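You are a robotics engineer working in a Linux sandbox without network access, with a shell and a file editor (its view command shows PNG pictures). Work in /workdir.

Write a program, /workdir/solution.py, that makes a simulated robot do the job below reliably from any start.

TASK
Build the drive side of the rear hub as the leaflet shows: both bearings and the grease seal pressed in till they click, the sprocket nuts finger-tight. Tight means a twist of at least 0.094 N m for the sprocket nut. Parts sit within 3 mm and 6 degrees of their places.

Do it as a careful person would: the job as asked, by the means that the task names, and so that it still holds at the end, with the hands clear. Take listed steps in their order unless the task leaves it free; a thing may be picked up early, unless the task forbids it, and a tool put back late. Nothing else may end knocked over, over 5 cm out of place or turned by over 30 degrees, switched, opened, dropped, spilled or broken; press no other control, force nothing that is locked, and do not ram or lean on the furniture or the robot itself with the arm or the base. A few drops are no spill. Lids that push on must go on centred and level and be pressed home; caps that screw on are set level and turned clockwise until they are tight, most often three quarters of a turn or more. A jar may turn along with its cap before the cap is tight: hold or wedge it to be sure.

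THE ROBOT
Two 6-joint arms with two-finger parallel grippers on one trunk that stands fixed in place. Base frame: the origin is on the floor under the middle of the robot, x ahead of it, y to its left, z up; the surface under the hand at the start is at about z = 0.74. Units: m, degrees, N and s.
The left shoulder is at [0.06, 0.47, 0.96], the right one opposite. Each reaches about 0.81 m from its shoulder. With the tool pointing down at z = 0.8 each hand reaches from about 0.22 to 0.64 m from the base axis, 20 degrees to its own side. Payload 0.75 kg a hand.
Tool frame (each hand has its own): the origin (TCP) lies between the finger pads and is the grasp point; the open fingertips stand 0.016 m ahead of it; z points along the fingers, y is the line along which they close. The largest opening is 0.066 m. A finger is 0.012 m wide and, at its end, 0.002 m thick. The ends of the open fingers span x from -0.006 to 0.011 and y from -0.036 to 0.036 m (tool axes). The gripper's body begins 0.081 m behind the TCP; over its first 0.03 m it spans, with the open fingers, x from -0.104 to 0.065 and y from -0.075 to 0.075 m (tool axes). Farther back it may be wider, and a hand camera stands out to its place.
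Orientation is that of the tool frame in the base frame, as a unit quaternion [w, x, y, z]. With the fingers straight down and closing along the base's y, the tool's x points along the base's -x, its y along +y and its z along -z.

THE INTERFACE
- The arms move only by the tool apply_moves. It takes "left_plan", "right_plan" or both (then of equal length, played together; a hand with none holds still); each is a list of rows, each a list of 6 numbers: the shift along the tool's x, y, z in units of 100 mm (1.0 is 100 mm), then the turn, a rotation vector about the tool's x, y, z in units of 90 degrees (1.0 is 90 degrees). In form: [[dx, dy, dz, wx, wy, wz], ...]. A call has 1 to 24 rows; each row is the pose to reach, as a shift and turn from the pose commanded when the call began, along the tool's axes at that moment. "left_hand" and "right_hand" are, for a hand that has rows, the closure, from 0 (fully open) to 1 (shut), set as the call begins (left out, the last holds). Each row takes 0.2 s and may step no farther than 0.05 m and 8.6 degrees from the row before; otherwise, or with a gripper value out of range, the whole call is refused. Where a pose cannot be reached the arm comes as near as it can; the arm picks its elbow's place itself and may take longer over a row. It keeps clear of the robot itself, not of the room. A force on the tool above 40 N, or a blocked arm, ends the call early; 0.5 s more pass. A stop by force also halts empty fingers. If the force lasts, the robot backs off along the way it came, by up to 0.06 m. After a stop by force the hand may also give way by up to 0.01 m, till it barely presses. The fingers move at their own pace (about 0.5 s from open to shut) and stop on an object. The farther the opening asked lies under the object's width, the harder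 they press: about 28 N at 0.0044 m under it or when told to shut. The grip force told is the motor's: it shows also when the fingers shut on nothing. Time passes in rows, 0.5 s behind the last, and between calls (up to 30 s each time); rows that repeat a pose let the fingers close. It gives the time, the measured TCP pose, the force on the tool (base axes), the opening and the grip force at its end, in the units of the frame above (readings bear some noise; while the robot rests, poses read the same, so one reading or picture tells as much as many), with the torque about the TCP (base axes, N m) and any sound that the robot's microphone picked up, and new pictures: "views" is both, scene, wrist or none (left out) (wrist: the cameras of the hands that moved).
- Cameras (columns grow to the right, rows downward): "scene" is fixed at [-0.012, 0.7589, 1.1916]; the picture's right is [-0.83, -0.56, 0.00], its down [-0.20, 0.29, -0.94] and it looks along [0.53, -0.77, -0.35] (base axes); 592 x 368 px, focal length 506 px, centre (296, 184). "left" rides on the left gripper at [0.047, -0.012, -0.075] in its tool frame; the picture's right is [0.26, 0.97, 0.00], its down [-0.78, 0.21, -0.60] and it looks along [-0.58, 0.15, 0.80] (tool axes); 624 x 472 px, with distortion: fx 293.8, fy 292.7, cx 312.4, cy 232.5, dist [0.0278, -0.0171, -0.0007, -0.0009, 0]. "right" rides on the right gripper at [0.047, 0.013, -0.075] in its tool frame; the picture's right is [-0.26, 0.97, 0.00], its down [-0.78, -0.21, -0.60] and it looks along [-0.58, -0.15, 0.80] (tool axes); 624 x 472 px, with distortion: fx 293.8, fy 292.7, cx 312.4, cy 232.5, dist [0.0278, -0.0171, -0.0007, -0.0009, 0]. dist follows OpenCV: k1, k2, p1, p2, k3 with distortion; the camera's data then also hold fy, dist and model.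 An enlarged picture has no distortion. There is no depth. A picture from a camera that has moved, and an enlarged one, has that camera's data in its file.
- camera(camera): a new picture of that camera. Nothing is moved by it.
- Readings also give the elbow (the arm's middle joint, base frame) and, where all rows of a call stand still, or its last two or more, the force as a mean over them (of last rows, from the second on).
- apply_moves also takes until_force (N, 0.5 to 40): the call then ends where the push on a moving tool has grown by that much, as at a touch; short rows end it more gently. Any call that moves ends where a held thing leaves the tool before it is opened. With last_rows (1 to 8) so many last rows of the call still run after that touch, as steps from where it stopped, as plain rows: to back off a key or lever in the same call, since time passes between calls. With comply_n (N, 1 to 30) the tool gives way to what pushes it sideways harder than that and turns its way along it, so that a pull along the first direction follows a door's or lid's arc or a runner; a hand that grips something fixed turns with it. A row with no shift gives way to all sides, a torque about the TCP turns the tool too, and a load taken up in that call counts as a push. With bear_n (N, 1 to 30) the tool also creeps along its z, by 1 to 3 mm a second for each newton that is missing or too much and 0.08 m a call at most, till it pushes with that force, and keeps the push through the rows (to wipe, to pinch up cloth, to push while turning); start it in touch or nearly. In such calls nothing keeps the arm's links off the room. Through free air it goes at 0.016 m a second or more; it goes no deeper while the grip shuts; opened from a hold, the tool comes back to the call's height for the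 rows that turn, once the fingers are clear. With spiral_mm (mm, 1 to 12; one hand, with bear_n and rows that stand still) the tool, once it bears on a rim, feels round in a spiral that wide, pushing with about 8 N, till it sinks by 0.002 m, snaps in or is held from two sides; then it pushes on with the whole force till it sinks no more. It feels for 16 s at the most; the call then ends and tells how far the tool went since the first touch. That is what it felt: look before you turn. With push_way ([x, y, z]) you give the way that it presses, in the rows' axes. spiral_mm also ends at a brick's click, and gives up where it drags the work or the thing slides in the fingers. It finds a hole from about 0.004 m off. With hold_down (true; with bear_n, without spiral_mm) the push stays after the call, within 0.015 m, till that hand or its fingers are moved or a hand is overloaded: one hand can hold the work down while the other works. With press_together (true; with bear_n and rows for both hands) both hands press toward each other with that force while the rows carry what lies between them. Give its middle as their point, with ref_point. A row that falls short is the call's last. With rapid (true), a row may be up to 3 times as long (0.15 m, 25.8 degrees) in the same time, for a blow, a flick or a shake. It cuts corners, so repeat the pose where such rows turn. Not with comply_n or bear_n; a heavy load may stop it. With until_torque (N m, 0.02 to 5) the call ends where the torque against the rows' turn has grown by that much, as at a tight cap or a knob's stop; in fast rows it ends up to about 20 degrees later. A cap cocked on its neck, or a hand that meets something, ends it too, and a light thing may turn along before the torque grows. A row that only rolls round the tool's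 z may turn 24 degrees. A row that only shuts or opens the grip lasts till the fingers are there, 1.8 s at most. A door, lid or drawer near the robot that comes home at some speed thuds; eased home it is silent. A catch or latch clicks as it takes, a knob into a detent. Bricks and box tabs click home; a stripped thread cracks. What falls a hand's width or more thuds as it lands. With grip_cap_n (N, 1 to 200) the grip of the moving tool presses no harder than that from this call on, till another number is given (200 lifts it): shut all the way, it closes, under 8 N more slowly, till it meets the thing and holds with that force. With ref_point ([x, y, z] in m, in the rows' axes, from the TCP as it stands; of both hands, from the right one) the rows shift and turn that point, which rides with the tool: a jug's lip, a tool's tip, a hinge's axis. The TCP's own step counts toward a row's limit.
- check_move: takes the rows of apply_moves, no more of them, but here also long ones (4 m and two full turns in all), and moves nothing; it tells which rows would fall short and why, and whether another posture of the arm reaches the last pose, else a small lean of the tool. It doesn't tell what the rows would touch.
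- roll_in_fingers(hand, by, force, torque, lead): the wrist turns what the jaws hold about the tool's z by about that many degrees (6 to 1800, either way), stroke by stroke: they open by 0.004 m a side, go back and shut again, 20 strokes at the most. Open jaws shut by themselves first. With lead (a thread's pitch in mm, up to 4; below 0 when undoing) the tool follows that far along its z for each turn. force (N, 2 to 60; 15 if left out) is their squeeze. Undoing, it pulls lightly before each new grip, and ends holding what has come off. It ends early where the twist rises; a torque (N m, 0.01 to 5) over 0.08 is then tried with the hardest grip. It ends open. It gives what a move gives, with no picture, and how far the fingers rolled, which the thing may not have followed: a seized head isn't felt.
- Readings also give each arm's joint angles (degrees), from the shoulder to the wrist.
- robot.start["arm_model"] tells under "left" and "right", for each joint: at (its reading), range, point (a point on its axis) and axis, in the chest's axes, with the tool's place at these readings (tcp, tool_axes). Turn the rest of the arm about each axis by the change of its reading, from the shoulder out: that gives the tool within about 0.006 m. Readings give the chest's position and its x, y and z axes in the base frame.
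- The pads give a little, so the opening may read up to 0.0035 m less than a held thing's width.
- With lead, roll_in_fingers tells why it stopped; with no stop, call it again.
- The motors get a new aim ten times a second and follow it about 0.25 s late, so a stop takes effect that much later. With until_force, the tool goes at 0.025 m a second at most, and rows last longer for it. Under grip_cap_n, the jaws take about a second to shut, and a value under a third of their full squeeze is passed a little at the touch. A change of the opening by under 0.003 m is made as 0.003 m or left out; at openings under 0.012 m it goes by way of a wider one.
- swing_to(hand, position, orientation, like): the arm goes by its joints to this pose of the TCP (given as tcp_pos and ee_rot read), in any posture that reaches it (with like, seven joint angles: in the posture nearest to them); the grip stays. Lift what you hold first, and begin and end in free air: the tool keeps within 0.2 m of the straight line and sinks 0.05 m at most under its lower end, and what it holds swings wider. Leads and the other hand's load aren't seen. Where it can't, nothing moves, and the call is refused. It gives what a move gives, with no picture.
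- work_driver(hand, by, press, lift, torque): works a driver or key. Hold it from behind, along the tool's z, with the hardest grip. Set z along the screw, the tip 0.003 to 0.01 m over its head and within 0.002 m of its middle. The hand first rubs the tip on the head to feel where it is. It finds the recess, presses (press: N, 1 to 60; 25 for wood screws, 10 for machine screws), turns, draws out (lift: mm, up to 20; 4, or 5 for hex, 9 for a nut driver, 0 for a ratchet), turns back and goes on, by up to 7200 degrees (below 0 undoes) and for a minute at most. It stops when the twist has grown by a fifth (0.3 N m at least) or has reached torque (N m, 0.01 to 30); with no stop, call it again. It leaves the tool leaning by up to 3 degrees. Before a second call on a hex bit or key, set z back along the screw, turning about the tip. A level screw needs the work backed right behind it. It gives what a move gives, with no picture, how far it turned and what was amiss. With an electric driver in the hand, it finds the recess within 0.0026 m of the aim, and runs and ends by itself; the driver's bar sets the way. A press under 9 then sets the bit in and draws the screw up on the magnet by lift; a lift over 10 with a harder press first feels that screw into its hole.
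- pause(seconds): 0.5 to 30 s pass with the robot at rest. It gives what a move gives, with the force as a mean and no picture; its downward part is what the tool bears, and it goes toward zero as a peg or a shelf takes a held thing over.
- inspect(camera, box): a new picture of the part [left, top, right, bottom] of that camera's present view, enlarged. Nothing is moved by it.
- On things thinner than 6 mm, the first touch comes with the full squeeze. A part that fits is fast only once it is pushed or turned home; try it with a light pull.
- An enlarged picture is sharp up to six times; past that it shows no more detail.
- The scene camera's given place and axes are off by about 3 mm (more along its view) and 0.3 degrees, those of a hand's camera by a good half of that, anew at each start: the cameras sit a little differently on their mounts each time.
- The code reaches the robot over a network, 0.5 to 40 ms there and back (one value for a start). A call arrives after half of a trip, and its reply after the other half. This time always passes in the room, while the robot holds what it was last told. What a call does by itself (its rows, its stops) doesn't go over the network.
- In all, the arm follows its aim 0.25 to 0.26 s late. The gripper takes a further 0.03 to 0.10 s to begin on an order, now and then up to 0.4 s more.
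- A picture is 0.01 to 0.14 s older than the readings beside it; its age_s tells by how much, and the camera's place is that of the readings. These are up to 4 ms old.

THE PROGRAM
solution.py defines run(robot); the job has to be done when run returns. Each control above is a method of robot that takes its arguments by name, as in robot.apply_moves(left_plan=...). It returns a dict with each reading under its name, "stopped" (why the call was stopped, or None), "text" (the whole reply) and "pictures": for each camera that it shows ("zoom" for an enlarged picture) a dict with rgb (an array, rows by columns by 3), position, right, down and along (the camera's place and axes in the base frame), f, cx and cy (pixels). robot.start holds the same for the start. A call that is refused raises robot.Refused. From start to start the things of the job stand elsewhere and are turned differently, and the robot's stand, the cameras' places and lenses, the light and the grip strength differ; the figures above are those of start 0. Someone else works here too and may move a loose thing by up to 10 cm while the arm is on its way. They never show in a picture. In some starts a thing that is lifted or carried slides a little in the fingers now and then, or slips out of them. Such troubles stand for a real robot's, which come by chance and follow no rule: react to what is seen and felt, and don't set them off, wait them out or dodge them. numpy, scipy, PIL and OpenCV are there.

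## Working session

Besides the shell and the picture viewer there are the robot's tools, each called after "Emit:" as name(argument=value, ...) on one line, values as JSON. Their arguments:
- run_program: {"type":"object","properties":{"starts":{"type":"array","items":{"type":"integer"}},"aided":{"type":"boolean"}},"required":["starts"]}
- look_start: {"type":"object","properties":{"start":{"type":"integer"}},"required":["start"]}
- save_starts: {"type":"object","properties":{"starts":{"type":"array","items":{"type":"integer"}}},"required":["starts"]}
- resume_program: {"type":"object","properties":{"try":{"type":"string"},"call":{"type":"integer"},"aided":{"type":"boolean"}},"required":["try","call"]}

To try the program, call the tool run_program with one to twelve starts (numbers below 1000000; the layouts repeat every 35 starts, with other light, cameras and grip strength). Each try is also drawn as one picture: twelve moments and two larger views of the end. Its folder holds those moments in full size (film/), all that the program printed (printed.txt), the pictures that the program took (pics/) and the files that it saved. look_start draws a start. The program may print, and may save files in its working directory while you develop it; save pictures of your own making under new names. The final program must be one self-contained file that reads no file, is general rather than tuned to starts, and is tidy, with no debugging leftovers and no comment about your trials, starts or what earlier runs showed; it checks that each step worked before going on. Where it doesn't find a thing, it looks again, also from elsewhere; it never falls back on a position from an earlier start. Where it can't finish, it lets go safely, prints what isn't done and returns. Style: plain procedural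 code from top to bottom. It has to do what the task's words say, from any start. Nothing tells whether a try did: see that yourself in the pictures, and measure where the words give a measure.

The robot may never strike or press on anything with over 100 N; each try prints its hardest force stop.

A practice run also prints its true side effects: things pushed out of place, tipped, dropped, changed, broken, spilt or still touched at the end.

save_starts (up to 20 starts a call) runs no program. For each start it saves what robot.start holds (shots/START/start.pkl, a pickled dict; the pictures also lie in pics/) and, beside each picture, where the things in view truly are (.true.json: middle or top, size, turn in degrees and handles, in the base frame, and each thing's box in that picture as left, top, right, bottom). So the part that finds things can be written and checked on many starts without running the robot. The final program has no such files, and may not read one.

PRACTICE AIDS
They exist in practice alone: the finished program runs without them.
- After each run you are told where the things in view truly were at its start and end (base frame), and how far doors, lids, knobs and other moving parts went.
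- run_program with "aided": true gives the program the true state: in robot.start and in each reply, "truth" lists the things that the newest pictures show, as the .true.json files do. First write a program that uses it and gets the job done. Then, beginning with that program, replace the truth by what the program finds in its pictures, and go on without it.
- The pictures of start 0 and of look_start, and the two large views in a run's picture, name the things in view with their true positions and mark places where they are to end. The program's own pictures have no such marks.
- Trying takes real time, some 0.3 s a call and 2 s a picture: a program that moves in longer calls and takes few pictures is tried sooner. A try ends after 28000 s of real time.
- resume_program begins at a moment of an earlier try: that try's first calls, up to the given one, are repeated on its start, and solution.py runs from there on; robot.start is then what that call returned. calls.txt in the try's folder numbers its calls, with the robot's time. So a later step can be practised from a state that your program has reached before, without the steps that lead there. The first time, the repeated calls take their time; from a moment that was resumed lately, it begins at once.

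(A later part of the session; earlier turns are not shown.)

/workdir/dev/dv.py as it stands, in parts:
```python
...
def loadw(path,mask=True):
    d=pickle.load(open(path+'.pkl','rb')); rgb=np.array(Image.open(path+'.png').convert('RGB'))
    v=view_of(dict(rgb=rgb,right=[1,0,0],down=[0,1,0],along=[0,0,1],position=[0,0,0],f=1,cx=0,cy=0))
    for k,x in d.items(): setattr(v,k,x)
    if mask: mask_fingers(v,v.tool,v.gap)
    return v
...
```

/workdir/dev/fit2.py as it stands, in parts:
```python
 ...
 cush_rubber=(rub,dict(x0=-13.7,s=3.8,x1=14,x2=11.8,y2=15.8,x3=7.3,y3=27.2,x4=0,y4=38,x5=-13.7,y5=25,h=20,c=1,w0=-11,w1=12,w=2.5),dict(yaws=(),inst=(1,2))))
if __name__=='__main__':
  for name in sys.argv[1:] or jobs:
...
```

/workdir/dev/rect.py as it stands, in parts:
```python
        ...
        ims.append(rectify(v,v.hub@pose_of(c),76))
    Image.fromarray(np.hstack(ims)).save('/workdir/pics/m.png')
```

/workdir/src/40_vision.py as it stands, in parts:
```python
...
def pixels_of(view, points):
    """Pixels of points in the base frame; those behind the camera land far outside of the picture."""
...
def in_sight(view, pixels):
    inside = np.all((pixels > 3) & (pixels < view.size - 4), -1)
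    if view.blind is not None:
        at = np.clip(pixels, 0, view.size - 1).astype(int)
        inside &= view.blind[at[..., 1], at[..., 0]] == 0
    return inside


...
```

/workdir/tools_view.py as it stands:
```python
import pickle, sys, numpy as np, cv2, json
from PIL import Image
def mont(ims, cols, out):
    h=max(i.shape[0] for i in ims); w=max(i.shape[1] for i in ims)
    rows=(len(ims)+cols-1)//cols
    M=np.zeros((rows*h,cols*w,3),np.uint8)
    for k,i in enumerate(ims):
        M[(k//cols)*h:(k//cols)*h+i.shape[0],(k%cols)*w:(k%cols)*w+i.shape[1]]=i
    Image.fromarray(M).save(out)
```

Emit:
run_program(starts=[0,1,3,4,5,9,12,13,15,17,18,19], aided=true)

```text
start 0: the program ran to its end; ended at 96 s after 83 calls; force stops 0; side effects: none; picture: runs/017_start0/film.png
truly, at the start (base frame, m): distance tube middle [0.63, 0.356, 0.772], turned -63.0 degrees; sealing ring middle [0.6, 0.3, 0.765], turned -90.0 degrees; cush rubber middle [0.46, 0.147, 0.759], turned 121.0 degrees; cush rubber middle [0.473, 0.337, 0.759], turned -98.0 degrees; cush rubber middle [0.503, 0.24, 0.759], turned 101.0 degrees; cush rubber middle [0.393, 0.245, 0.759], turned 92.0 degrees; flanged sleeve middle [0.356, 0.146, 0.756], turned -144.0 degrees; sprocket carrier middle [0.575, -0.185, 0.769], turned -90.0 degrees; axle collar middle [0.346, 0.085, 0.759], turned 138.0 degrees; rear sprocket middle [0.423, -0.27, 0.762], turned -90.0 degrees; hub bearing middle [0.643, 0.251, 0.755], turned 49.0 degrees; carrier bearing middle [0.657, -0.305, 0.753], turned -119.0 degrees; grease seal middle [0.517, -0.301, 0.753], turned 2.0 degrees; sprocket nut middle [0.404, 0.067, 0.754], turned -90.0 degrees; sprocket nut middle [0.351, -0.093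, 0.754], turned -132.0 degrees; sprocket nut middle [0.561, 0.16, 0.754], turned -86.0 degrees
truly, at the end (base frame, m): distance tube middle [0.63, 0.356, 0.772], turned -63.0 degrees; sealing ring middle [0.6, 0.3, 0.765], turned -90.0 degrees; cush rubber middle [0.46, 0.147, 0.759], turned 121.0 degrees; cush rubber middle [0.473, 0.337, 0.759], turned -98.0 degrees; cush rubber middle [0.503, 0.24, 0.759], turned 101.0 degrees; cush rubber middle [0.393, 0.245, 0.759], turned 92.0 degrees; flanged sleeve middle [0.356, 0.146, 0.756], turned -144.0 degrees; sprocket carrier middle [0.575, -0.185, 0.769], turned -90.0 degrees; axle collar middle [0.346, 0.085, 0.759], turned 138.0 degrees; rear sprocket middle [0.423, -0.27, 0.762], turned -90.0 degrees; hub bearing middle [0.643, 0.251, 0.755], turned 49.0 degrees; carrier bearing middle [0.657, -0.305, 0.753], turned -119.0 degrees; grease seal middle [0.517, -0.301, 0.753], turned 2.0 degrees; sprocket nut middle [0.404, 0.067, 0.754], turned -90.0 degrees; sprocket nut middle [0.351, -0.093, 0.754], turned -132.0 degrees; sprocket nut middle [0.561, 0.16, 0.754], turned -86.0 degrees
105 9

start 1: the program ran to its end; ended at 111 s after 83 calls; force stops 0; side effects: none; picture: runs/017_start1/film.png
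truly, at the start (base frame, m): distance tube middle [0.356, 0.171, 0.772], turned 154.0 degrees; sealing ring middle [0.55, 0.4, 0.765], turned -90.0 degrees; cush rubber middle [0.445, 0.25, 0.759], turned -90.0 degrees; cush rubber middle [0.489, 0.302, 0.759], turned -91.0 degrees; cush rubber middle [0.445, 0.374, 0.759], turned -90.0 degrees; cush rubber middle [0.445, 0.436, 0.759], turned -90.0 degrees; flanged sleeve middle [0.273, 0.319, 0.75], turned 25.0 degrees; sprocket carrier middle [0.525, -0.085, 0.769], turned -90.0 degrees; axle collar middle [0.377, 0.344, 0.759], turned -89.0 degrees; rear sprocket middle [0.373, -0.17, 0.762], turned -90.0 degrees; hub bearing middle [0.606, 0.307, 0.753], turned 154.0 degrees; carrier bearing middle [0.604, -0.254, 0.754], turned -46.0 degrees; grease seal middle [0.459, -0.22, 0.753], turned -76.0 degrees; sprocket nut middle [0.342, 0.466, 0.754], turned -159.0 degrees; sprocket nut middle [0.353, 0.005, 0.754], turned 11.0 degrees; sprocket nut middle [0.516, 0.235, 0.754], turned 123.0 degrees
truly, at the end (base frame, m): distance tube middle [0.356, 0.171, 0.772], turned 154.0 degrees; sealing ring middle [0.55, 0.4, 0.765], turned -90.0 degrees; cush rubber middle [0.445, 0.25, 0.759], turned -90.0 degrees; cush rubber middle [0.489, 0.302, 0.759], turned -91.0 degrees; cush rubber middle [0.445, 0.374, 0.759], turned -90.0 degrees; cush rubber middle [0.445, 0.436, 0.759], turned -90.0 degrees; flanged sleeve middle [0.273, 0.319, 0.75], turned 25.0 degrees; sprocket carrier middle [0.525, -0.085, 0.769], turned -90.0 degrees; axle collar middle [0.377, 0.344, 0.759], turned -89.0 degrees; rear sprocket middle [0.373, -0.17, 0.762], turned -90.0 degrees; hub bearing middle [0.606, 0.307, 0.753],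 turned 154.0 degrees; carrier bearing middle [0.604, -0.254, 0.754], turned -46.0 degrees; grease seal middle [0.459, -0.22, 0.753], turned -76.0 degrees; sprocket nut middle [0.353, 0.005, 0.754], turned 11.0 degrees; sprocket nut middle [0.516, 0.235, 0.754], turned 123.0 degrees; sprocket nut middle [0.32, 0.187, 0.754], turned -15.0 degrees
130 9

start 3: the program ran to its end; ended at 102 s after 83 calls; force stops 0; side effects: none; picture: runs/017_start3/film.png
truly, at the start (base frame, m): distance tube middle [0.302, 0.354, 0.75], turned 90.0 degrees; sealing ring middle [0.6, 0.4, 0.765], turned -90.0 degrees; cush rubber middle [0.523, 0.251, 0.759], turned 118.0 degrees; cush rubber middle [0.396, 0.462, 0.759], turned 77.0 degrees; cush rubber middle [0.495, 0.374, 0.759], turned -90.0 degrees; cush rubber middle [0.495, 0.436, 0.759], turned -90.0 degrees; flanged sleeve middle [0.332, 0.221, 0.752], turned -94.0 degrees; sprocket carrier middle [0.578, -0.065, 0.769], turned 91.0 degrees; axle collar middle [0.424, 0.267, 0.759], turned -155.0 degrees; rear sprocket middle [0.423, -0.17, 0.762], turned -90.0 degrees; hub bearing middle [0.639, 0.281, 0.755], turned 86.0 degrees; carrier bearing middle [0.664, -0.209, 0.751], turned 165.0 degrees; grease seal middle [0.472, -0.084, 0.753], turned 173.0 degrees; sprocket nut middle [0.343, 0.023, 0.754], turned -16.0 degrees; sprocket nut middle [0.425, -0.007, 0.754], turned 8.0 degrees; sprocket nut middle [0.4, 0.183, 0.754], turned 146.0 degrees
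truly, at the end (base frame, m): distance tube middle [0.302, 0.354, 0.75], turned 90.0 degrees; sealing ring middle [0.6, 0.4, 0.765], turned -90.0 degrees; cush rubber middle [0.523, 0.251, 0.759], turned 118.0 degrees; cush rubber middle [0.396, 0.462, 0.759], turned 77.0 degrees; cush rubber middle [0.495, 0.374, 0.759], turned -90.0 degrees; cush rubber middle [0.495, 0.436, 0.759], turned -90.0 degrees; flanged sleeve middle [0.332, 0.221, 0.752], turned -94.0 degrees; sprocket carrier middle [0.578, -0.065, 0.769], turned 91.0 degrees; axle collar middle [0.424, 0.267, 0.759], turned -155.0 degrees; rear sprocket middle [0.423, -0.17, 0.762], turned -90.0 degrees; hub bearing middle [0.639, 0.281, 0.755], turned 86.0 degrees; carrier bearing middle [0.664, -0.209, 0.751], turned 165.0 degrees; grease seal middle [0.472, -0.084, 0.753], turned 173.0 degrees; sprocket nut middle [0.343, 0.023, 0.754], turned -16.0 degrees; sprocket nut middle [0.425, -0.007, 0.754], turned 8.0 degrees; sprocket nut middle [0.4, 0.183, 0.754], turned 146.0 degrees
127 9

start 4: the program ran to its end; ended at 102 s after 82 calls; force stops 0; side effects: none; picture: runs/017_start4/film.png
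truly, at the start (base frame, m): sealing ring middle [0.55, 0.3, 0.765], turned -90.0 degrees; cush rubber middle [0.41, 0.143, 0.759], turned -146.0 degrees; cush rubber middle [0.509, 0.177, 0.759], turned -106.0 degrees; cush rubber middle [0.417, 0.261, 0.759], turned 102.0 degrees; cush rubber middle [0.434, 0.355, 0.759], turned -111.0 degrees; flanged sleeve middle [0.608, 0.196, 0.752], turned -146.0 degrees; sprocket carrier middle [0.525, -0.185, 0.769], turned -90.0 degrees; axle collar middle [0.323, 0.163, 0.759], turned 26.0 degrees; rear sprocket middle [0.373, -0.27, 0.762], turned -90.0 degrees; hub bearing middle [0.574, 0.351, 0.755], turned 38.0 degrees; carrier bearing middle [0.544, -0.33, 0.755], turned 167.0 degrees; grease seal middle [0.603, -0.325, 0.752], turned 3.0 degrees; sprocket nut middle [0.329, 0.113, 0.754], turned -27.0 degrees; sprocket nut middle [0.274, 0.08, 0.746], turned 176.0 degrees; sprocket nut middle [0.298, -0.122, 0.754], turned -42.0 degrees; sprocket nut middle [0.356, -0.025, 0.754], turned -107.0 degrees
truly, at the end (base frame, m): distance tube middle [0.502, 0.403, 0.763], turned 62.0 degrees; sealing ring middle [0.55, 0.3, 0.765], turned -90.0 degrees; cush rubber middle [0.41, 0.143, 0.759], turned -146.0 degrees; cush rubber middle [0.509, 0.177, 0.759], turned -106.0 degrees; cush rubber middle [0.417, 0.261, 0.759], turned 102.0 degrees; cush rubber middle [0.434, 0.355, 0.759], turned -111.0 degrees; flanged sleeve middle [0.608, 0.196, 0.752], turned -146.0 degrees; sprocket carrier middle [0.525, -0.185, 0.769], turned -90.0 degrees; axle collar middle [0.323, 0.163, 0.759], turned 26.0 degrees; rear sprocket middle [0.373, -0.27, 0.762], turned -90.0 degrees; hub bearing middle [0.574, 0.351, 0.755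], turned 38.0 degrees; carrier bearing middle [0.544, -0.33, 0.755], turned 167.0 degrees; grease seal middle [0.603, -0.325, 0.752], turned 3.0 degrees; sprocket nut middle [0.329, 0.113, 0.754], turned -27.0 degrees; sprocket nut middle [0.298, -0.122, 0.754], turned -42.0 degrees; sprocket nut middle [0.356, -0.025, 0.754], turned -107.0 degrees
110 9

start 5: the program ran to its end; ended at 106 s after 82 calls; force stops 0; side effects: none; picture: runs/017_start5/film.png
truly, at the start (base frame, m): distance tube middle [0.638, 0.154, 0.772], turned -176.0 degrees; sealing ring middle [0.65, 0.3, 0.765], turned -90.0 degrees; cush rubber middle [0.504, 0.162, 0.759], turned -27.0 degrees; cush rubber middle [0.47, -0.119, 0.759], turned 91.0 degrees; cush rubber middle [0.551, 0.325, 0.759], turned 139.0 degrees; cush rubber middle [0.381, 0.268, 0.756], turned -7.0 degrees; flanged sleeve middle [0.455, -0.034, 0.756], turned -157.0 degrees; sprocket carrier middle [0.644, -0.193, 0.769], turned 29.0 degrees; axle collar middle [0.379, 0.063, 0.754], turned -83.0 degrees; rear sprocket middle [0.473, -0.27, 0.762], turned -90.0 degrees; hub bearing middle [0.706, 0.27, 0.753], turned 62.0 degrees; carrier bearing middle [0.66, -0.315, 0.755], turned -90.0 degrees; grease seal middle [0.557, -0.325, 0.753], turned 154.0 degrees; sprocket nut middle [0.67, 0.131, 0.754], turned -163.0 degrees; sprocket nut middle [0.453, 0.186, 0.754], turned -25.0 degrees; sprocket nut middle [0.393, 0.133, 0.754], turned 10.0 degrees
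truly, at the end (base frame, m): distance tube middle [0.638, 0.154, 0.772], turned -176.0 degrees; sealing ring middle [0.65, 0.3, 0.765], turned -90.0 degrees; cush rubber middle [0.504, 0.162, 0.759], turned -27.0 degrees; cush rubber middle [0.47, -0.119, 0.759], turned 91.0 degrees; cush rubber middle [0.551, 0.325, 0.759], turned 139.0 degrees; cush rubber middle [0.381, 0.268, 0.756], turned -7.0 degrees; flanged sleeve middle [0.455, -0.034, 0.756], turned -157.0 degrees; sprocket carrier middle [0.644, -0.193, 0.769], turned 29.0 degrees; axle collar middle [0.379, 0.063, 0.754], turned -83.0 degrees; rear sprocket middle [0.473, -0.27, 0.762], turned -90.0 degrees; hub bearing middle [0.706, 0.27, 0.753], turned 62.0 degrees; carrier bearing middle [0.66, -0.315, 0.755], turned -90.0 degrees; grease seal middle [0.557, -0.325, 0.753], turned 154.0 degrees; sprocket nut middle [0.67, 0.131, 0.754], turned -163.0 degrees; sprocket nut middle [0.453, 0.186, 0.754], turned -25.0 degrees; sprocket nut middle [0.393, 0.133, 0.754], turned 10.0 degrees
128 9

start 9: the program ran to its end; ended at 99 s after 83 calls; force stops 0; side effects: none; picture: runs/017_start9/film.png
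truly, at the start (base frame, m): distance tube middle [0.589, 0.349, 0.772], turned -174.0 degrees; sealing ring middle [0.6, 0.4, 0.765], turned -90.0 degrees; cush rubber middle [0.566, 0.239, 0.759], turned -152.0 degrees; cush rubber middle [0.495, 0.312, 0.759], turned -90.0 degrees; cush rubber middle [0.495, 0.374, 0.759], turned -90.0 degrees; cush rubber middle [0.316, 0.383, 0.754], turned 8.0 degrees; flanged sleeve middle [0.463, 0.436, 0.756], turned -53.0 degrees; sprocket carrier middle [0.575, -0.085, 0.769], turned -90.0 degrees; axle collar middle [0.357, 0.157, 0.759], turned -146.0 degrees; rear sprocket middle [0.423, -0.17, 0.762], turned -90.0 degrees; hub bearing middle [0.633, 0.277, 0.755], turned 75.0 degrees; carrier bearing middle [0.61, -0.215, 0.755], turned -90.0 degrees; grease seal middle [0.549, -0.225, 0.753], turned 158.0 degrees; sprocket nut middle [0.665, 0.112, 0.746], turned -133.0 degrees; sprocket nut middle [0.371, -0.008, 0.754], turned 67.0 degrees; sprocket nut middle [0.327, 0.091, 0.746], turned -137.0 degrees
truly, at the end (base frame, m): distance tube middle [0.589, 0.349, 0.772], turned -174.0 degrees; sealing ring middle [0.6, 0.4, 0.765], turned -90.0 degrees; cush rubber middle [0.566, 0.239, 0.759], turned -152.0 degrees; cush rubber middle [0.495, 0.312, 0.759], turned -90.0 degrees; cush rubber middle [0.495, 0.374, 0.759], turned -90.0 degrees; cush rubber middle [0.316, 0.383, 0.754], turned 8.0 degrees; flanged sleeve middle [0.463, 0.436, 0.756], turned -53.0 degrees; sprocket carrier middle [0.575, -0.085, 0.769], turned -90.0 degrees; axle collar middle [0.357, 0.157, 0.759], turned -146.0 degrees; rear sprocket middle [0.423, -0.17, 0.762], turned -90.0 degrees; hub bearing middle [0.633, 0.277, 0.755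], turned 75.0 degrees; carrier bearing middle [0.61, -0.215, 0.755], turned -90.0 degrees; grease seal middle [0.549, -0.225, 0.753], turned 158.0 degrees; sprocket nut middle [0.665, 0.112, 0.746], turned -133.0 degrees; sprocket nut middle [0.371, -0.008, 0.754], turned 67.0 degrees; sprocket nut middle [0.327, 0.091, 0.746], turned -137.0 degrees
110 9

start 12: the program ran to its end; ended at 104 s after 83 calls; force stops 0; side effects: none; picture: runs/017_start12/film.png
truly, at the start (base frame, m): distance tube middle [0.307, 0.104, 0.75], turned 90.0 degrees; sealing ring middle [0.6, 0.3, 0.765], turned -90.0 degrees; cush rubber middle [0.399, -0.126, 0.759], turned 7.0 degrees; cush rubber middle [0.596, 0.136, 0.759], turned -2.0 degrees; cush rubber middle [0.495, 0.274, 0.759], turned -90.0 degrees; cush rubber middle [0.495, 0.336, 0.759], turned -90.0 degrees; flanged sleeve middle [0.468, -0.128, 0.756], turned -47.0 degrees; sprocket carrier middle [0.575, -0.185, 0.769], turned -90.0 degrees; axle collar middle [0.359, 0.216, 0.759], turned -27.0 degrees; rear sprocket middle [0.423, -0.27, 0.762], turned -90.0 degrees; hub bearing middle [0.643, 0.233, 0.755], turned 59.0 degrees; carrier bearing middle [0.659, -0.293, 0.752], turned -19.0 degrees; grease seal middle [0.509, -0.345, 0.753], turned 106.0 degrees; sprocket nut middle [0.552, 0.112, 0.754], turned 124.0 degrees; sprocket nut middle [0.329, 0.056, 0.746], turned 94.0 degrees; sprocket nut middle [0.341, -0.08, 0.754], turned -101.0 degrees
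truly, at the end (base frame, m): distance tube middle [0.307, 0.104, 0.75], turned 90.0 degrees; sealing ring middle [0.6, 0.3, 0.765], turned -90.0 degrees; cush rubber middle [0.399, -0.126, 0.759], turned 7.0 degrees; cush rubber middle [0.596, 0.136, 0.759], turned -2.0 degrees; cush rubber middle [0.495, 0.274, 0.759], turned -90.0 degrees; cush rubber middle [0.495, 0.336, 0.759], turned -90.0 degrees; flanged sleeve middle [0.468, -0.128, 0.756], turned -47.0 degrees; sprocket carrier middle [0.575, -0.185, 0.769], turned -90.0 degrees; axle collar middle [0.359, 0.216, 0.759], turned -27.0 degrees; rear sprocket middle [0.423, -0.27, 0.762], turned -90.0 degrees; hub bearing middle [0.643, 0.233, 0.755], turned 59.0 degrees; carrier bearing middle [0.659, -0.293, 0.752], turned -19.0 degrees; grease seal middle [0.509, -0.345, 0.753], turned 106.0 degrees; sprocket nut middle [0.552, 0.112, 0.754], turned 124.0 degrees; sprocket nut middle [0.329, 0.056, 0.746], turned 94.0 degrees; sprocket nut middle [0.341, -0.08, 0.754], turned -101.0 degrees
108 8

start 13: the program ran to its end; ended at 110 s after 84 calls; force stops 0; side effects: none; picture: runs/017_start13/film.png
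truly, at the start (base frame, m): distance tube middle [0.378, 0.374, 0.772], turned -67.0 degrees; sealing ring middle [0.55, 0.5, 0.765], turned -90.0 degrees; cush rubber middle [0.276, 0.36, 0.756], turned 141.0 degrees; cush rubber middle [0.552, 0.399, 0.759], turned -2.0 degrees; cush rubber middle [0.469, 0.422, 0.759], turned -24.0 degrees; cush rubber middle [0.51, 0.56, 0.759], turned 80.0 degrees; flanged sleeve middle [0.284, 0.124, 0.753], turned 49.0 degrees; sprocket carrier middle [0.525, 0.015, 0.769], turned -90.0 degrees; axle collar middle [0.408, 0.545, 0.759], turned 60.0 degrees; rear sprocket middle [0.373, -0.07, 0.762], turned -90.0 degrees; hub bearing middle [0.584, 0.559, 0.755], turned 98.0 degrees; carrier bearing middle [0.506, -0.091, 0.755], turned 104.0 degrees; grease seal middle [0.474, -0.237, 0.744], turned 92.0 degrees; sprocket nut middle [0.423, 0.36, 0.754], turned 101.0 degrees; sprocket nut middle [0.377, 0.444, 0.754], turned 146.0 degrees; sprocket nut middle [0.53, 0.333, 0.754], turned -79.0 degrees
truly, at the end (base frame, m): distance tube middle [0.378, 0.374, 0.772], turned -67.0 degrees; sealing ring middle [0.55, 0.5, 0.765], turned -90.0 degrees; cush rubber middle [0.276, 0.36, 0.756], turned 141.0 degrees; cush rubber middle [0.552, 0.399, 0.759], turned -2.0 degrees; cush rubber middle [0.469, 0.422, 0.759], turned -24.0 degrees; cush rubber middle [0.51, 0.56, 0.759], turned 80.0 degrees; flanged sleeve middle [0.284, 0.124, 0.753], turned 49.0 degrees; sprocket carrier middle [0.525, 0.015, 0.769], turned -90.0 degrees; axle collar middle [0.408, 0.545, 0.759], turned 60.0 degrees; rear sprocket middle [0.373, -0.07, 0.762], turned -90.0 degrees; hub bearing middle [0.584, 0.559, 0.755], turned 98.0 degrees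; carrier bearing middle [0.506, -0.091, 0.755], turned 104.0 degrees; grease seal middle [0.474, -0.237, 0.744], turned 92.0 degrees; sprocket nut middle [0.423, 0.36, 0.754], turned 101.0 degrees; sprocket nut middle [0.377, 0.444, 0.754], turned 146.0 degrees; sprocket nut middle [0.53, 0.333, 0.754], turned -79.0 degrees
131 9

start 15: the program ran to its end; ended at 97 s after 81 calls; force stops 0; side effects: none; picture: runs/017_start15/film.png
truly, at the start (base frame, m): distance tube middle [0.639, 0.207, 0.772], turned 59.0 degrees; sealing ring middle [0.6, 0.35, 0.765], turned -90.0 degrees; cush rubber middle [0.332, 0.262, 0.756], turned 163.0 degrees; cush rubber middle [0.553, 0.269, 0.759], turned 81.0 degrees; cush rubber middle [0.495, 0.324, 0.759], turned -90.0 degrees; cush rubber middle [0.495, 0.386, 0.759], turned -90.0 degrees; flanged sleeve middle [0.331, -0.054, 0.752], turned 85.0 degrees; sprocket carrier middle [0.575, -0.135, 0.769], turned -90.0 degrees; axle collar middle [0.485, 0.192, 0.759], turned 58.0 degrees; rear sprocket middle [0.423, -0.22, 0.762], turned -90.0 degrees; hub bearing middle [0.337, 0.18, 0.754], turned 112.0 degrees; carrier bearing middle [0.44, -0.1, 0.755], turned 164.0 degrees; grease seal middle [0.589, -0.275, 0.753], turned -88.0 degrees; sprocket nut middle [0.341, 0.017, 0.754], turned -126.0 degrees; sprocket nut middle [0.434, 0.296, 0.754], turned 157.0 degrees; sprocket nut middle [0.39, 0.305, 0.754], turned -166.0 degrees
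truly, at the end (base frame, m): distance tube middle [0.639, 0.207, 0.772], turned 59.0 degrees; sealing ring middle [0.6, 0.35, 0.765], turned -90.0 degrees; cush rubber middle [0.332, 0.262, 0.756], turned 163.0 degrees; cush rubber middle [0.553, 0.269, 0.759], turned 81.0 degrees; cush rubber middle [0.495, 0.324, 0.759], turned -90.0 degrees; cush rubber middle [0.495, 0.386, 0.759], turned -90.0 degrees; flanged sleeve middle [0.331, -0.054, 0.752], turned 85.0 degrees; sprocket carrier middle [0.575, -0.135, 0.769], turned -90.0 degrees; axle collar middle [0.485, 0.192, 0.759], turned 58.0 degrees; rear sprocket middle [0.423, -0.22, 0.762], turned -90.0 degrees; hub bearing middle [0.337, 0.18, 0.754], turned 112.0 degrees; carrier bearing middle [0.44, -0.1, 0.755], turned 164.0 degrees; grease seal middle [0.589, -0.275, 0.753], turned -88.0 degrees; sprocket nut middle [0.341, 0.017, 0.754], turned -126.0 degrees; sprocket nut middle [0.434, 0.296, 0.754], turned 157.0 degrees; sprocket nut middle [0.39, 0.305, 0.754], turned -166.0 degrees
118 9

start 17: the program ran to its end; ended at 101 s after 82 calls; force stops 0; side effects: none; picture: runs/017_start17/film.png
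truly, at the start (base frame, m): distance tube middle [0.731, 0.411, 0.75], turned -89.0 degrees; sealing ring middle [0.65, 0.35, 0.765], turned -90.0 degrees; cush rubber middle [0.545, 0.2, 0.759], turned -90.0 degrees; cush rubber middle [0.545, 0.262, 0.759], turned -90.0 degrees; cush rubber middle [0.454, 0.277, 0.759], turned -69.0 degrees; cush rubber middle [0.545, 0.386, 0.759], turned -90.0 degrees; flanged sleeve middle [0.481, 0.205, 0.756], turned 172.0 degrees; sprocket carrier middle [0.625, -0.135, 0.769], turned -90.0 degrees; axle collar middle [0.722, 0.268, 0.752], turned -89.0 degrees; rear sprocket middle [0.473, -0.22, 0.762], turned -90.0 degrees; hub bearing middle [0.384, 0.201, 0.753], turned 128.0 degrees; carrier bearing middle [0.659, -0.251, 0.755], turned 72.0 degrees; grease seal middle [0.515, -0.37, 0.744], turned 48.0 degrees; sprocket nut middle [0.671, 0.227, 0.754], turned -32.0 degrees; sprocket nut middle [0.626, 0.201, 0.754], turned 92.0 degrees; sprocket nut middle [0.404, 0.089, 0.754], turned -151.0 degrees
truly, at the end (base frame, m): distance tube middle [0.731, 0.411, 0.75], turned -89.0 degrees; sealing ring middle [0.65, 0.35, 0.765], turned -90.0 degrees; cush rubber middle [0.545, 0.2, 0.759], turned -90.0 degrees; cush rubber middle [0.545, 0.262, 0.759], turned -90.0 degrees; cush rubber middle [0.454, 0.277, 0.759], turned -69.0 degrees; cush rubber middle [0.545, 0.386, 0.759], turned -90.0 degrees; flanged sleeve middle [0.481, 0.205, 0.756], turned 172.0 degrees; sprocket carrier middle [0.625, -0.135, 0.769], turned -90.0 degrees; axle collar middle [0.722, 0.268, 0.752], turned -89.0 degrees; rear sprocket middle [0.473, -0.22, 0.762], turned -90.0 degrees; hub bearing middle [0.384, 0.201, 0.753],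 turned 128.0 degrees; carrier bearing middle [0.659, -0.251, 0.755], turned 72.0 degrees; grease seal middle [0.515, -0.37, 0.744], turned 48.0 degrees; sprocket nut middle [0.671, 0.227, 0.754], turned -32.0 degrees; sprocket nut middle [0.626, 0.201, 0.754], turned 92.0 degrees; sprocket nut middle [0.404, 0.089, 0.754], turned -151.0 degrees
122 9

start 18: the program ran to its end; ended at 98 s after 82 calls; force stops 0; side effects: none; picture: runs/017_start18/film.png
truly, at the start (base frame, m): distance tube middle [0.316, 0.002, 0.772], turned -128.0 degrees; sealing ring middle [0.55, 0.25, 0.765], turned -90.0 degrees; cush rubber middle [0.445, 0.1, 0.759], turned -90.0 degrees; cush rubber middle [0.41, 0.154, 0.759], turned 82.0 degrees; cush rubber middle [0.445, 0.224, 0.759], turned -90.0 degrees; cush rubber middle [0.442, 0.314, 0.759], turned 95.0 degrees; flanged sleeve middle [0.35, 0.052, 0.756], turned 108.0 degrees; sprocket carrier middle [0.542, -0.27, 0.769], turned -91.0 degrees; axle collar middle [0.272, 0.17, 0.752], turned 91.0 degrees; rear sprocket middle [0.373, -0.32, 0.762], turned -90.0 degrees; hub bearing middle [0.58, 0.203, 0.755], turned -113.0 degrees; carrier bearing middle [0.589, -0.462, 0.746], turned -173.0 degrees; grease seal middle [0.324, -0.374, 0.753], turned -102.0 degrees; sprocket nut middle [0.297, 0.057, 0.754], turned 53.0 degrees; sprocket nut middle [0.306, -0.065, 0.754], turned -14.0 degrees; sprocket nut middle [0.317, -0.034, 0.754], turned -168.0 degrees
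truly, at the end (base frame, m): distance tube middle [0.316, 0.002, 0.772], turned -128.0 degrees; sealing ring middle [0.55, 0.25, 0.765], turned -90.0 degrees; cush rubber middle [0.445, 0.1, 0.759], turned -90.0 degrees; cush rubber middle [0.41, 0.154, 0.759], turned 82.0 degrees; cush rubber middle [0.445, 0.224, 0.759], turned -90.0 degrees; cush rubber middle [0.442, 0.314, 0.759], turned 95.0 degrees; flanged sleeve middle [0.35, 0.052, 0.756], turned 108.0 degrees; sprocket carrier middle [0.542, -0.27, 0.769], turned -91.0 degrees; axle collar middle [0.272, 0.17, 0.752], turned 91.0 degrees; rear sprocket middle [0.373, -0.32, 0.762], turned -90.0 degrees; hub bearing middle [0.58, 0.203, 0.755], turned -113.0 degrees; carrier bearing middle [0.589, -0.462, 0.746], turned -173.0 degrees; grease seal middle [0.324, -0.374, 0.753], turned -102.0 degrees; sprocket nut middle [0.297, 0.057, 0.754], turned 53.0 degrees; sprocket nut middle [0.306, -0.065, 0.754], turned -14.0 degrees; sprocket nut middle [0.317, -0.034, 0.754], turned -168.0 degrees
121 9

start 19: the program ran to its end; ended at 105 s after 83 calls; force stops 0; side effects: none; picture: runs/017_start19/film.png
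truly, at the start (base frame, m): distance tube middle [0.648, 0.116, 0.772], turned -57.0 degrees; sealing ring middle [0.6, 0.25, 0.765], turned -90.0 degrees; cush rubber middle [0.589, 0.196, 0.759], turned 91.0 degrees; cush rubber middle [0.529, 0.127, 0.759], turned 175.0 degrees; cush rubber middle [0.461, 0.108, 0.759], turned -92.0 degrees; cush rubber middle [0.461, 0.231, 0.759], turned -170.0 degrees; flanged sleeve middle [0.46, 0.308, 0.756], turned -172.0 degrees; sprocket carrier middle [0.575, -0.235, 0.769], turned -90.0 degrees; axle collar middle [0.319, -0.019, 0.752], turned -89.0 degrees; rear sprocket middle [0.423, -0.32, 0.762], turned -90.0 degrees; hub bearing middle [0.341, 0.098, 0.755], turned -14.0 degrees; carrier bearing middle [0.621, -0.396, 0.755], turned -59.0 degrees; grease seal middle [0.473, -0.189, 0.753], turned 31.0 degrees; sprocket nut middle [0.422, 0.168, 0.754], turned 176.0 degrees; sprocket nut middle [0.602, 0.1, 0.754], turned -106.0 degrees; sprocket nut middle [0.386, -0.01, 0.754], turned 1.0 degrees
truly, at the end (base frame, m): distance tube middle [0.648, 0.116, 0.772], turned -57.0 degrees; sealing ring middle [0.6, 0.25, 0.765], turned -90.0 degrees; cush rubber middle [0.589, 0.196, 0.759], turned 91.0 degrees; cush rubber middle [0.529, 0.127, 0.759], turned 175.0 degrees; cush rubber middle [0.461, 0.108, 0.759], turned -92.0 degrees; cush rubber middle [0.461, 0.231, 0.759], turned -170.0 degrees; flanged sleeve middle [0.46, 0.308, 0.756], turned -172.0 degrees; sprocket carrier middle [0.575, -0.235, 0.769], turned -90.0 degrees; axle collar middle [0.319, -0.019, 0.752], turned -89.0 degrees; rear sprocket middle [0.423, -0.32, 0.762], turned -90.0 degrees; hub bearing middle [0.341, 0.098, 0.755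], turned -14.0 degrees; carrier bearing middle [0.621, -0.396, 0.755], turned -59.0 degrees; grease seal middle [0.473, -0.189, 0.753], turned 31.0 degrees; sprocket nut middle [0.422, 0.168, 0.754], turned 176.0 degrees; sprocket nut middle [0.602, 0.1, 0.754], turned -106.0 degrees; sprocket nut middle [0.386, -0.01, 0.754], turned 1.0 degrees
127 9
```

```bash
cd /workdir; cat runs/017_*/printed.txt | tr '\n' ';'
```

```text
105 9;130 9;108 8;131 9;118 9;122 9;121 9;127 9;127 9;110 9;128 9;110 9;
```

```bash
cd /workdir
cat > dev/ortho.py <<'EOF'
from dv import *
RUNS={int(p.split('start')[1]):p for p in glob.glob('/workdir/runs/01[67]_start*')}
def ortho(run,res=1.0,z=0.0):
    X,Y=np.meshgrid(np.arange(230,-280,-res)*MM,np.arange(470,-480,-res)*MM,indexing='ij'); P=np.stack([X,Y,0*X+z],-1)
    best=np.full(X.shape,9.); im=np.zeros(X.shape+(3,),np.uint8)
    for f in sorted(glob.glob(run+'/sv*.png')):
        v=loadw(f[:-4]); px=pixels_of(v,P); d=np.where(in_sight(v,px),np.linalg.norm(P-v.c,axis=-1),9.); m=d<best
        im[m]=cv2.remap(cv2.GaussianBlur(v.rgb,(0,0),0.6*res),px.astype(np.float32),None,cv2.INTER_LINEAR)[m]; best=np.minimum(best,d)
    return im
if __name__=='__main__':
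    ims=[]
    for s in map(int,sys.argv[1:]):
        im=ortho(RUNS[s]); cv2.putText(im,str(s),(5,25),0,1,(255,255,0),2); ims.append(im)
    mont(ims,2,'/workdir/pics/m.png')
EOF
cd dev; python3 ortho.py 0 1 3 4 5 9
```

```text
(no output)
```

View /workdir/pics/m.png

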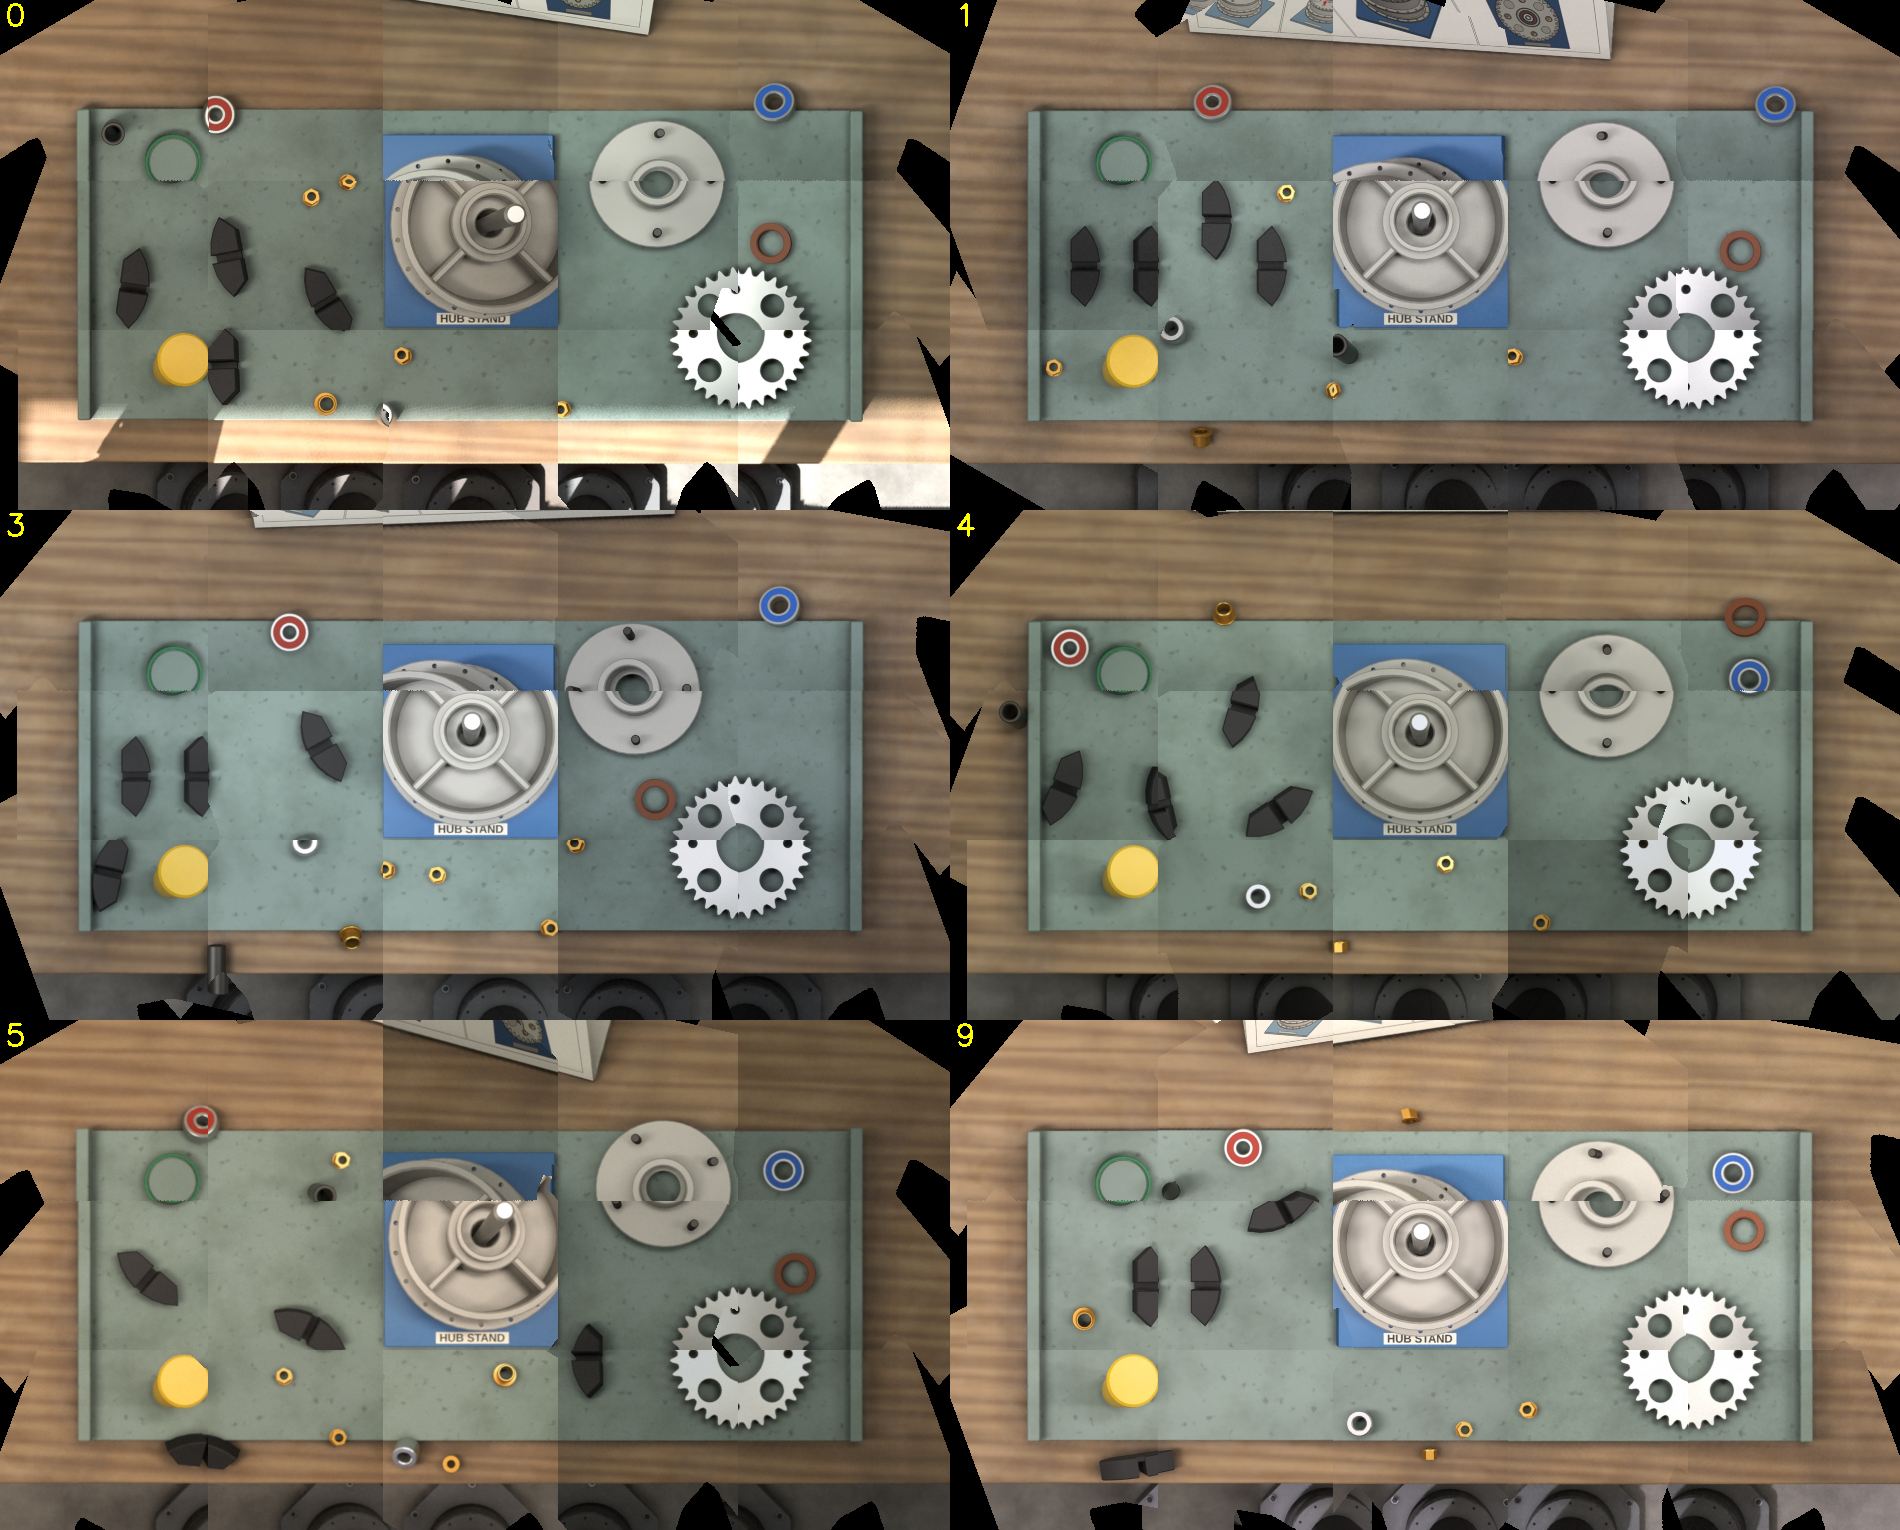

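```bash
cd /workdir/dev; python3 ortho.py 12 13 15 17 18 19
```

```text
(no output)
```

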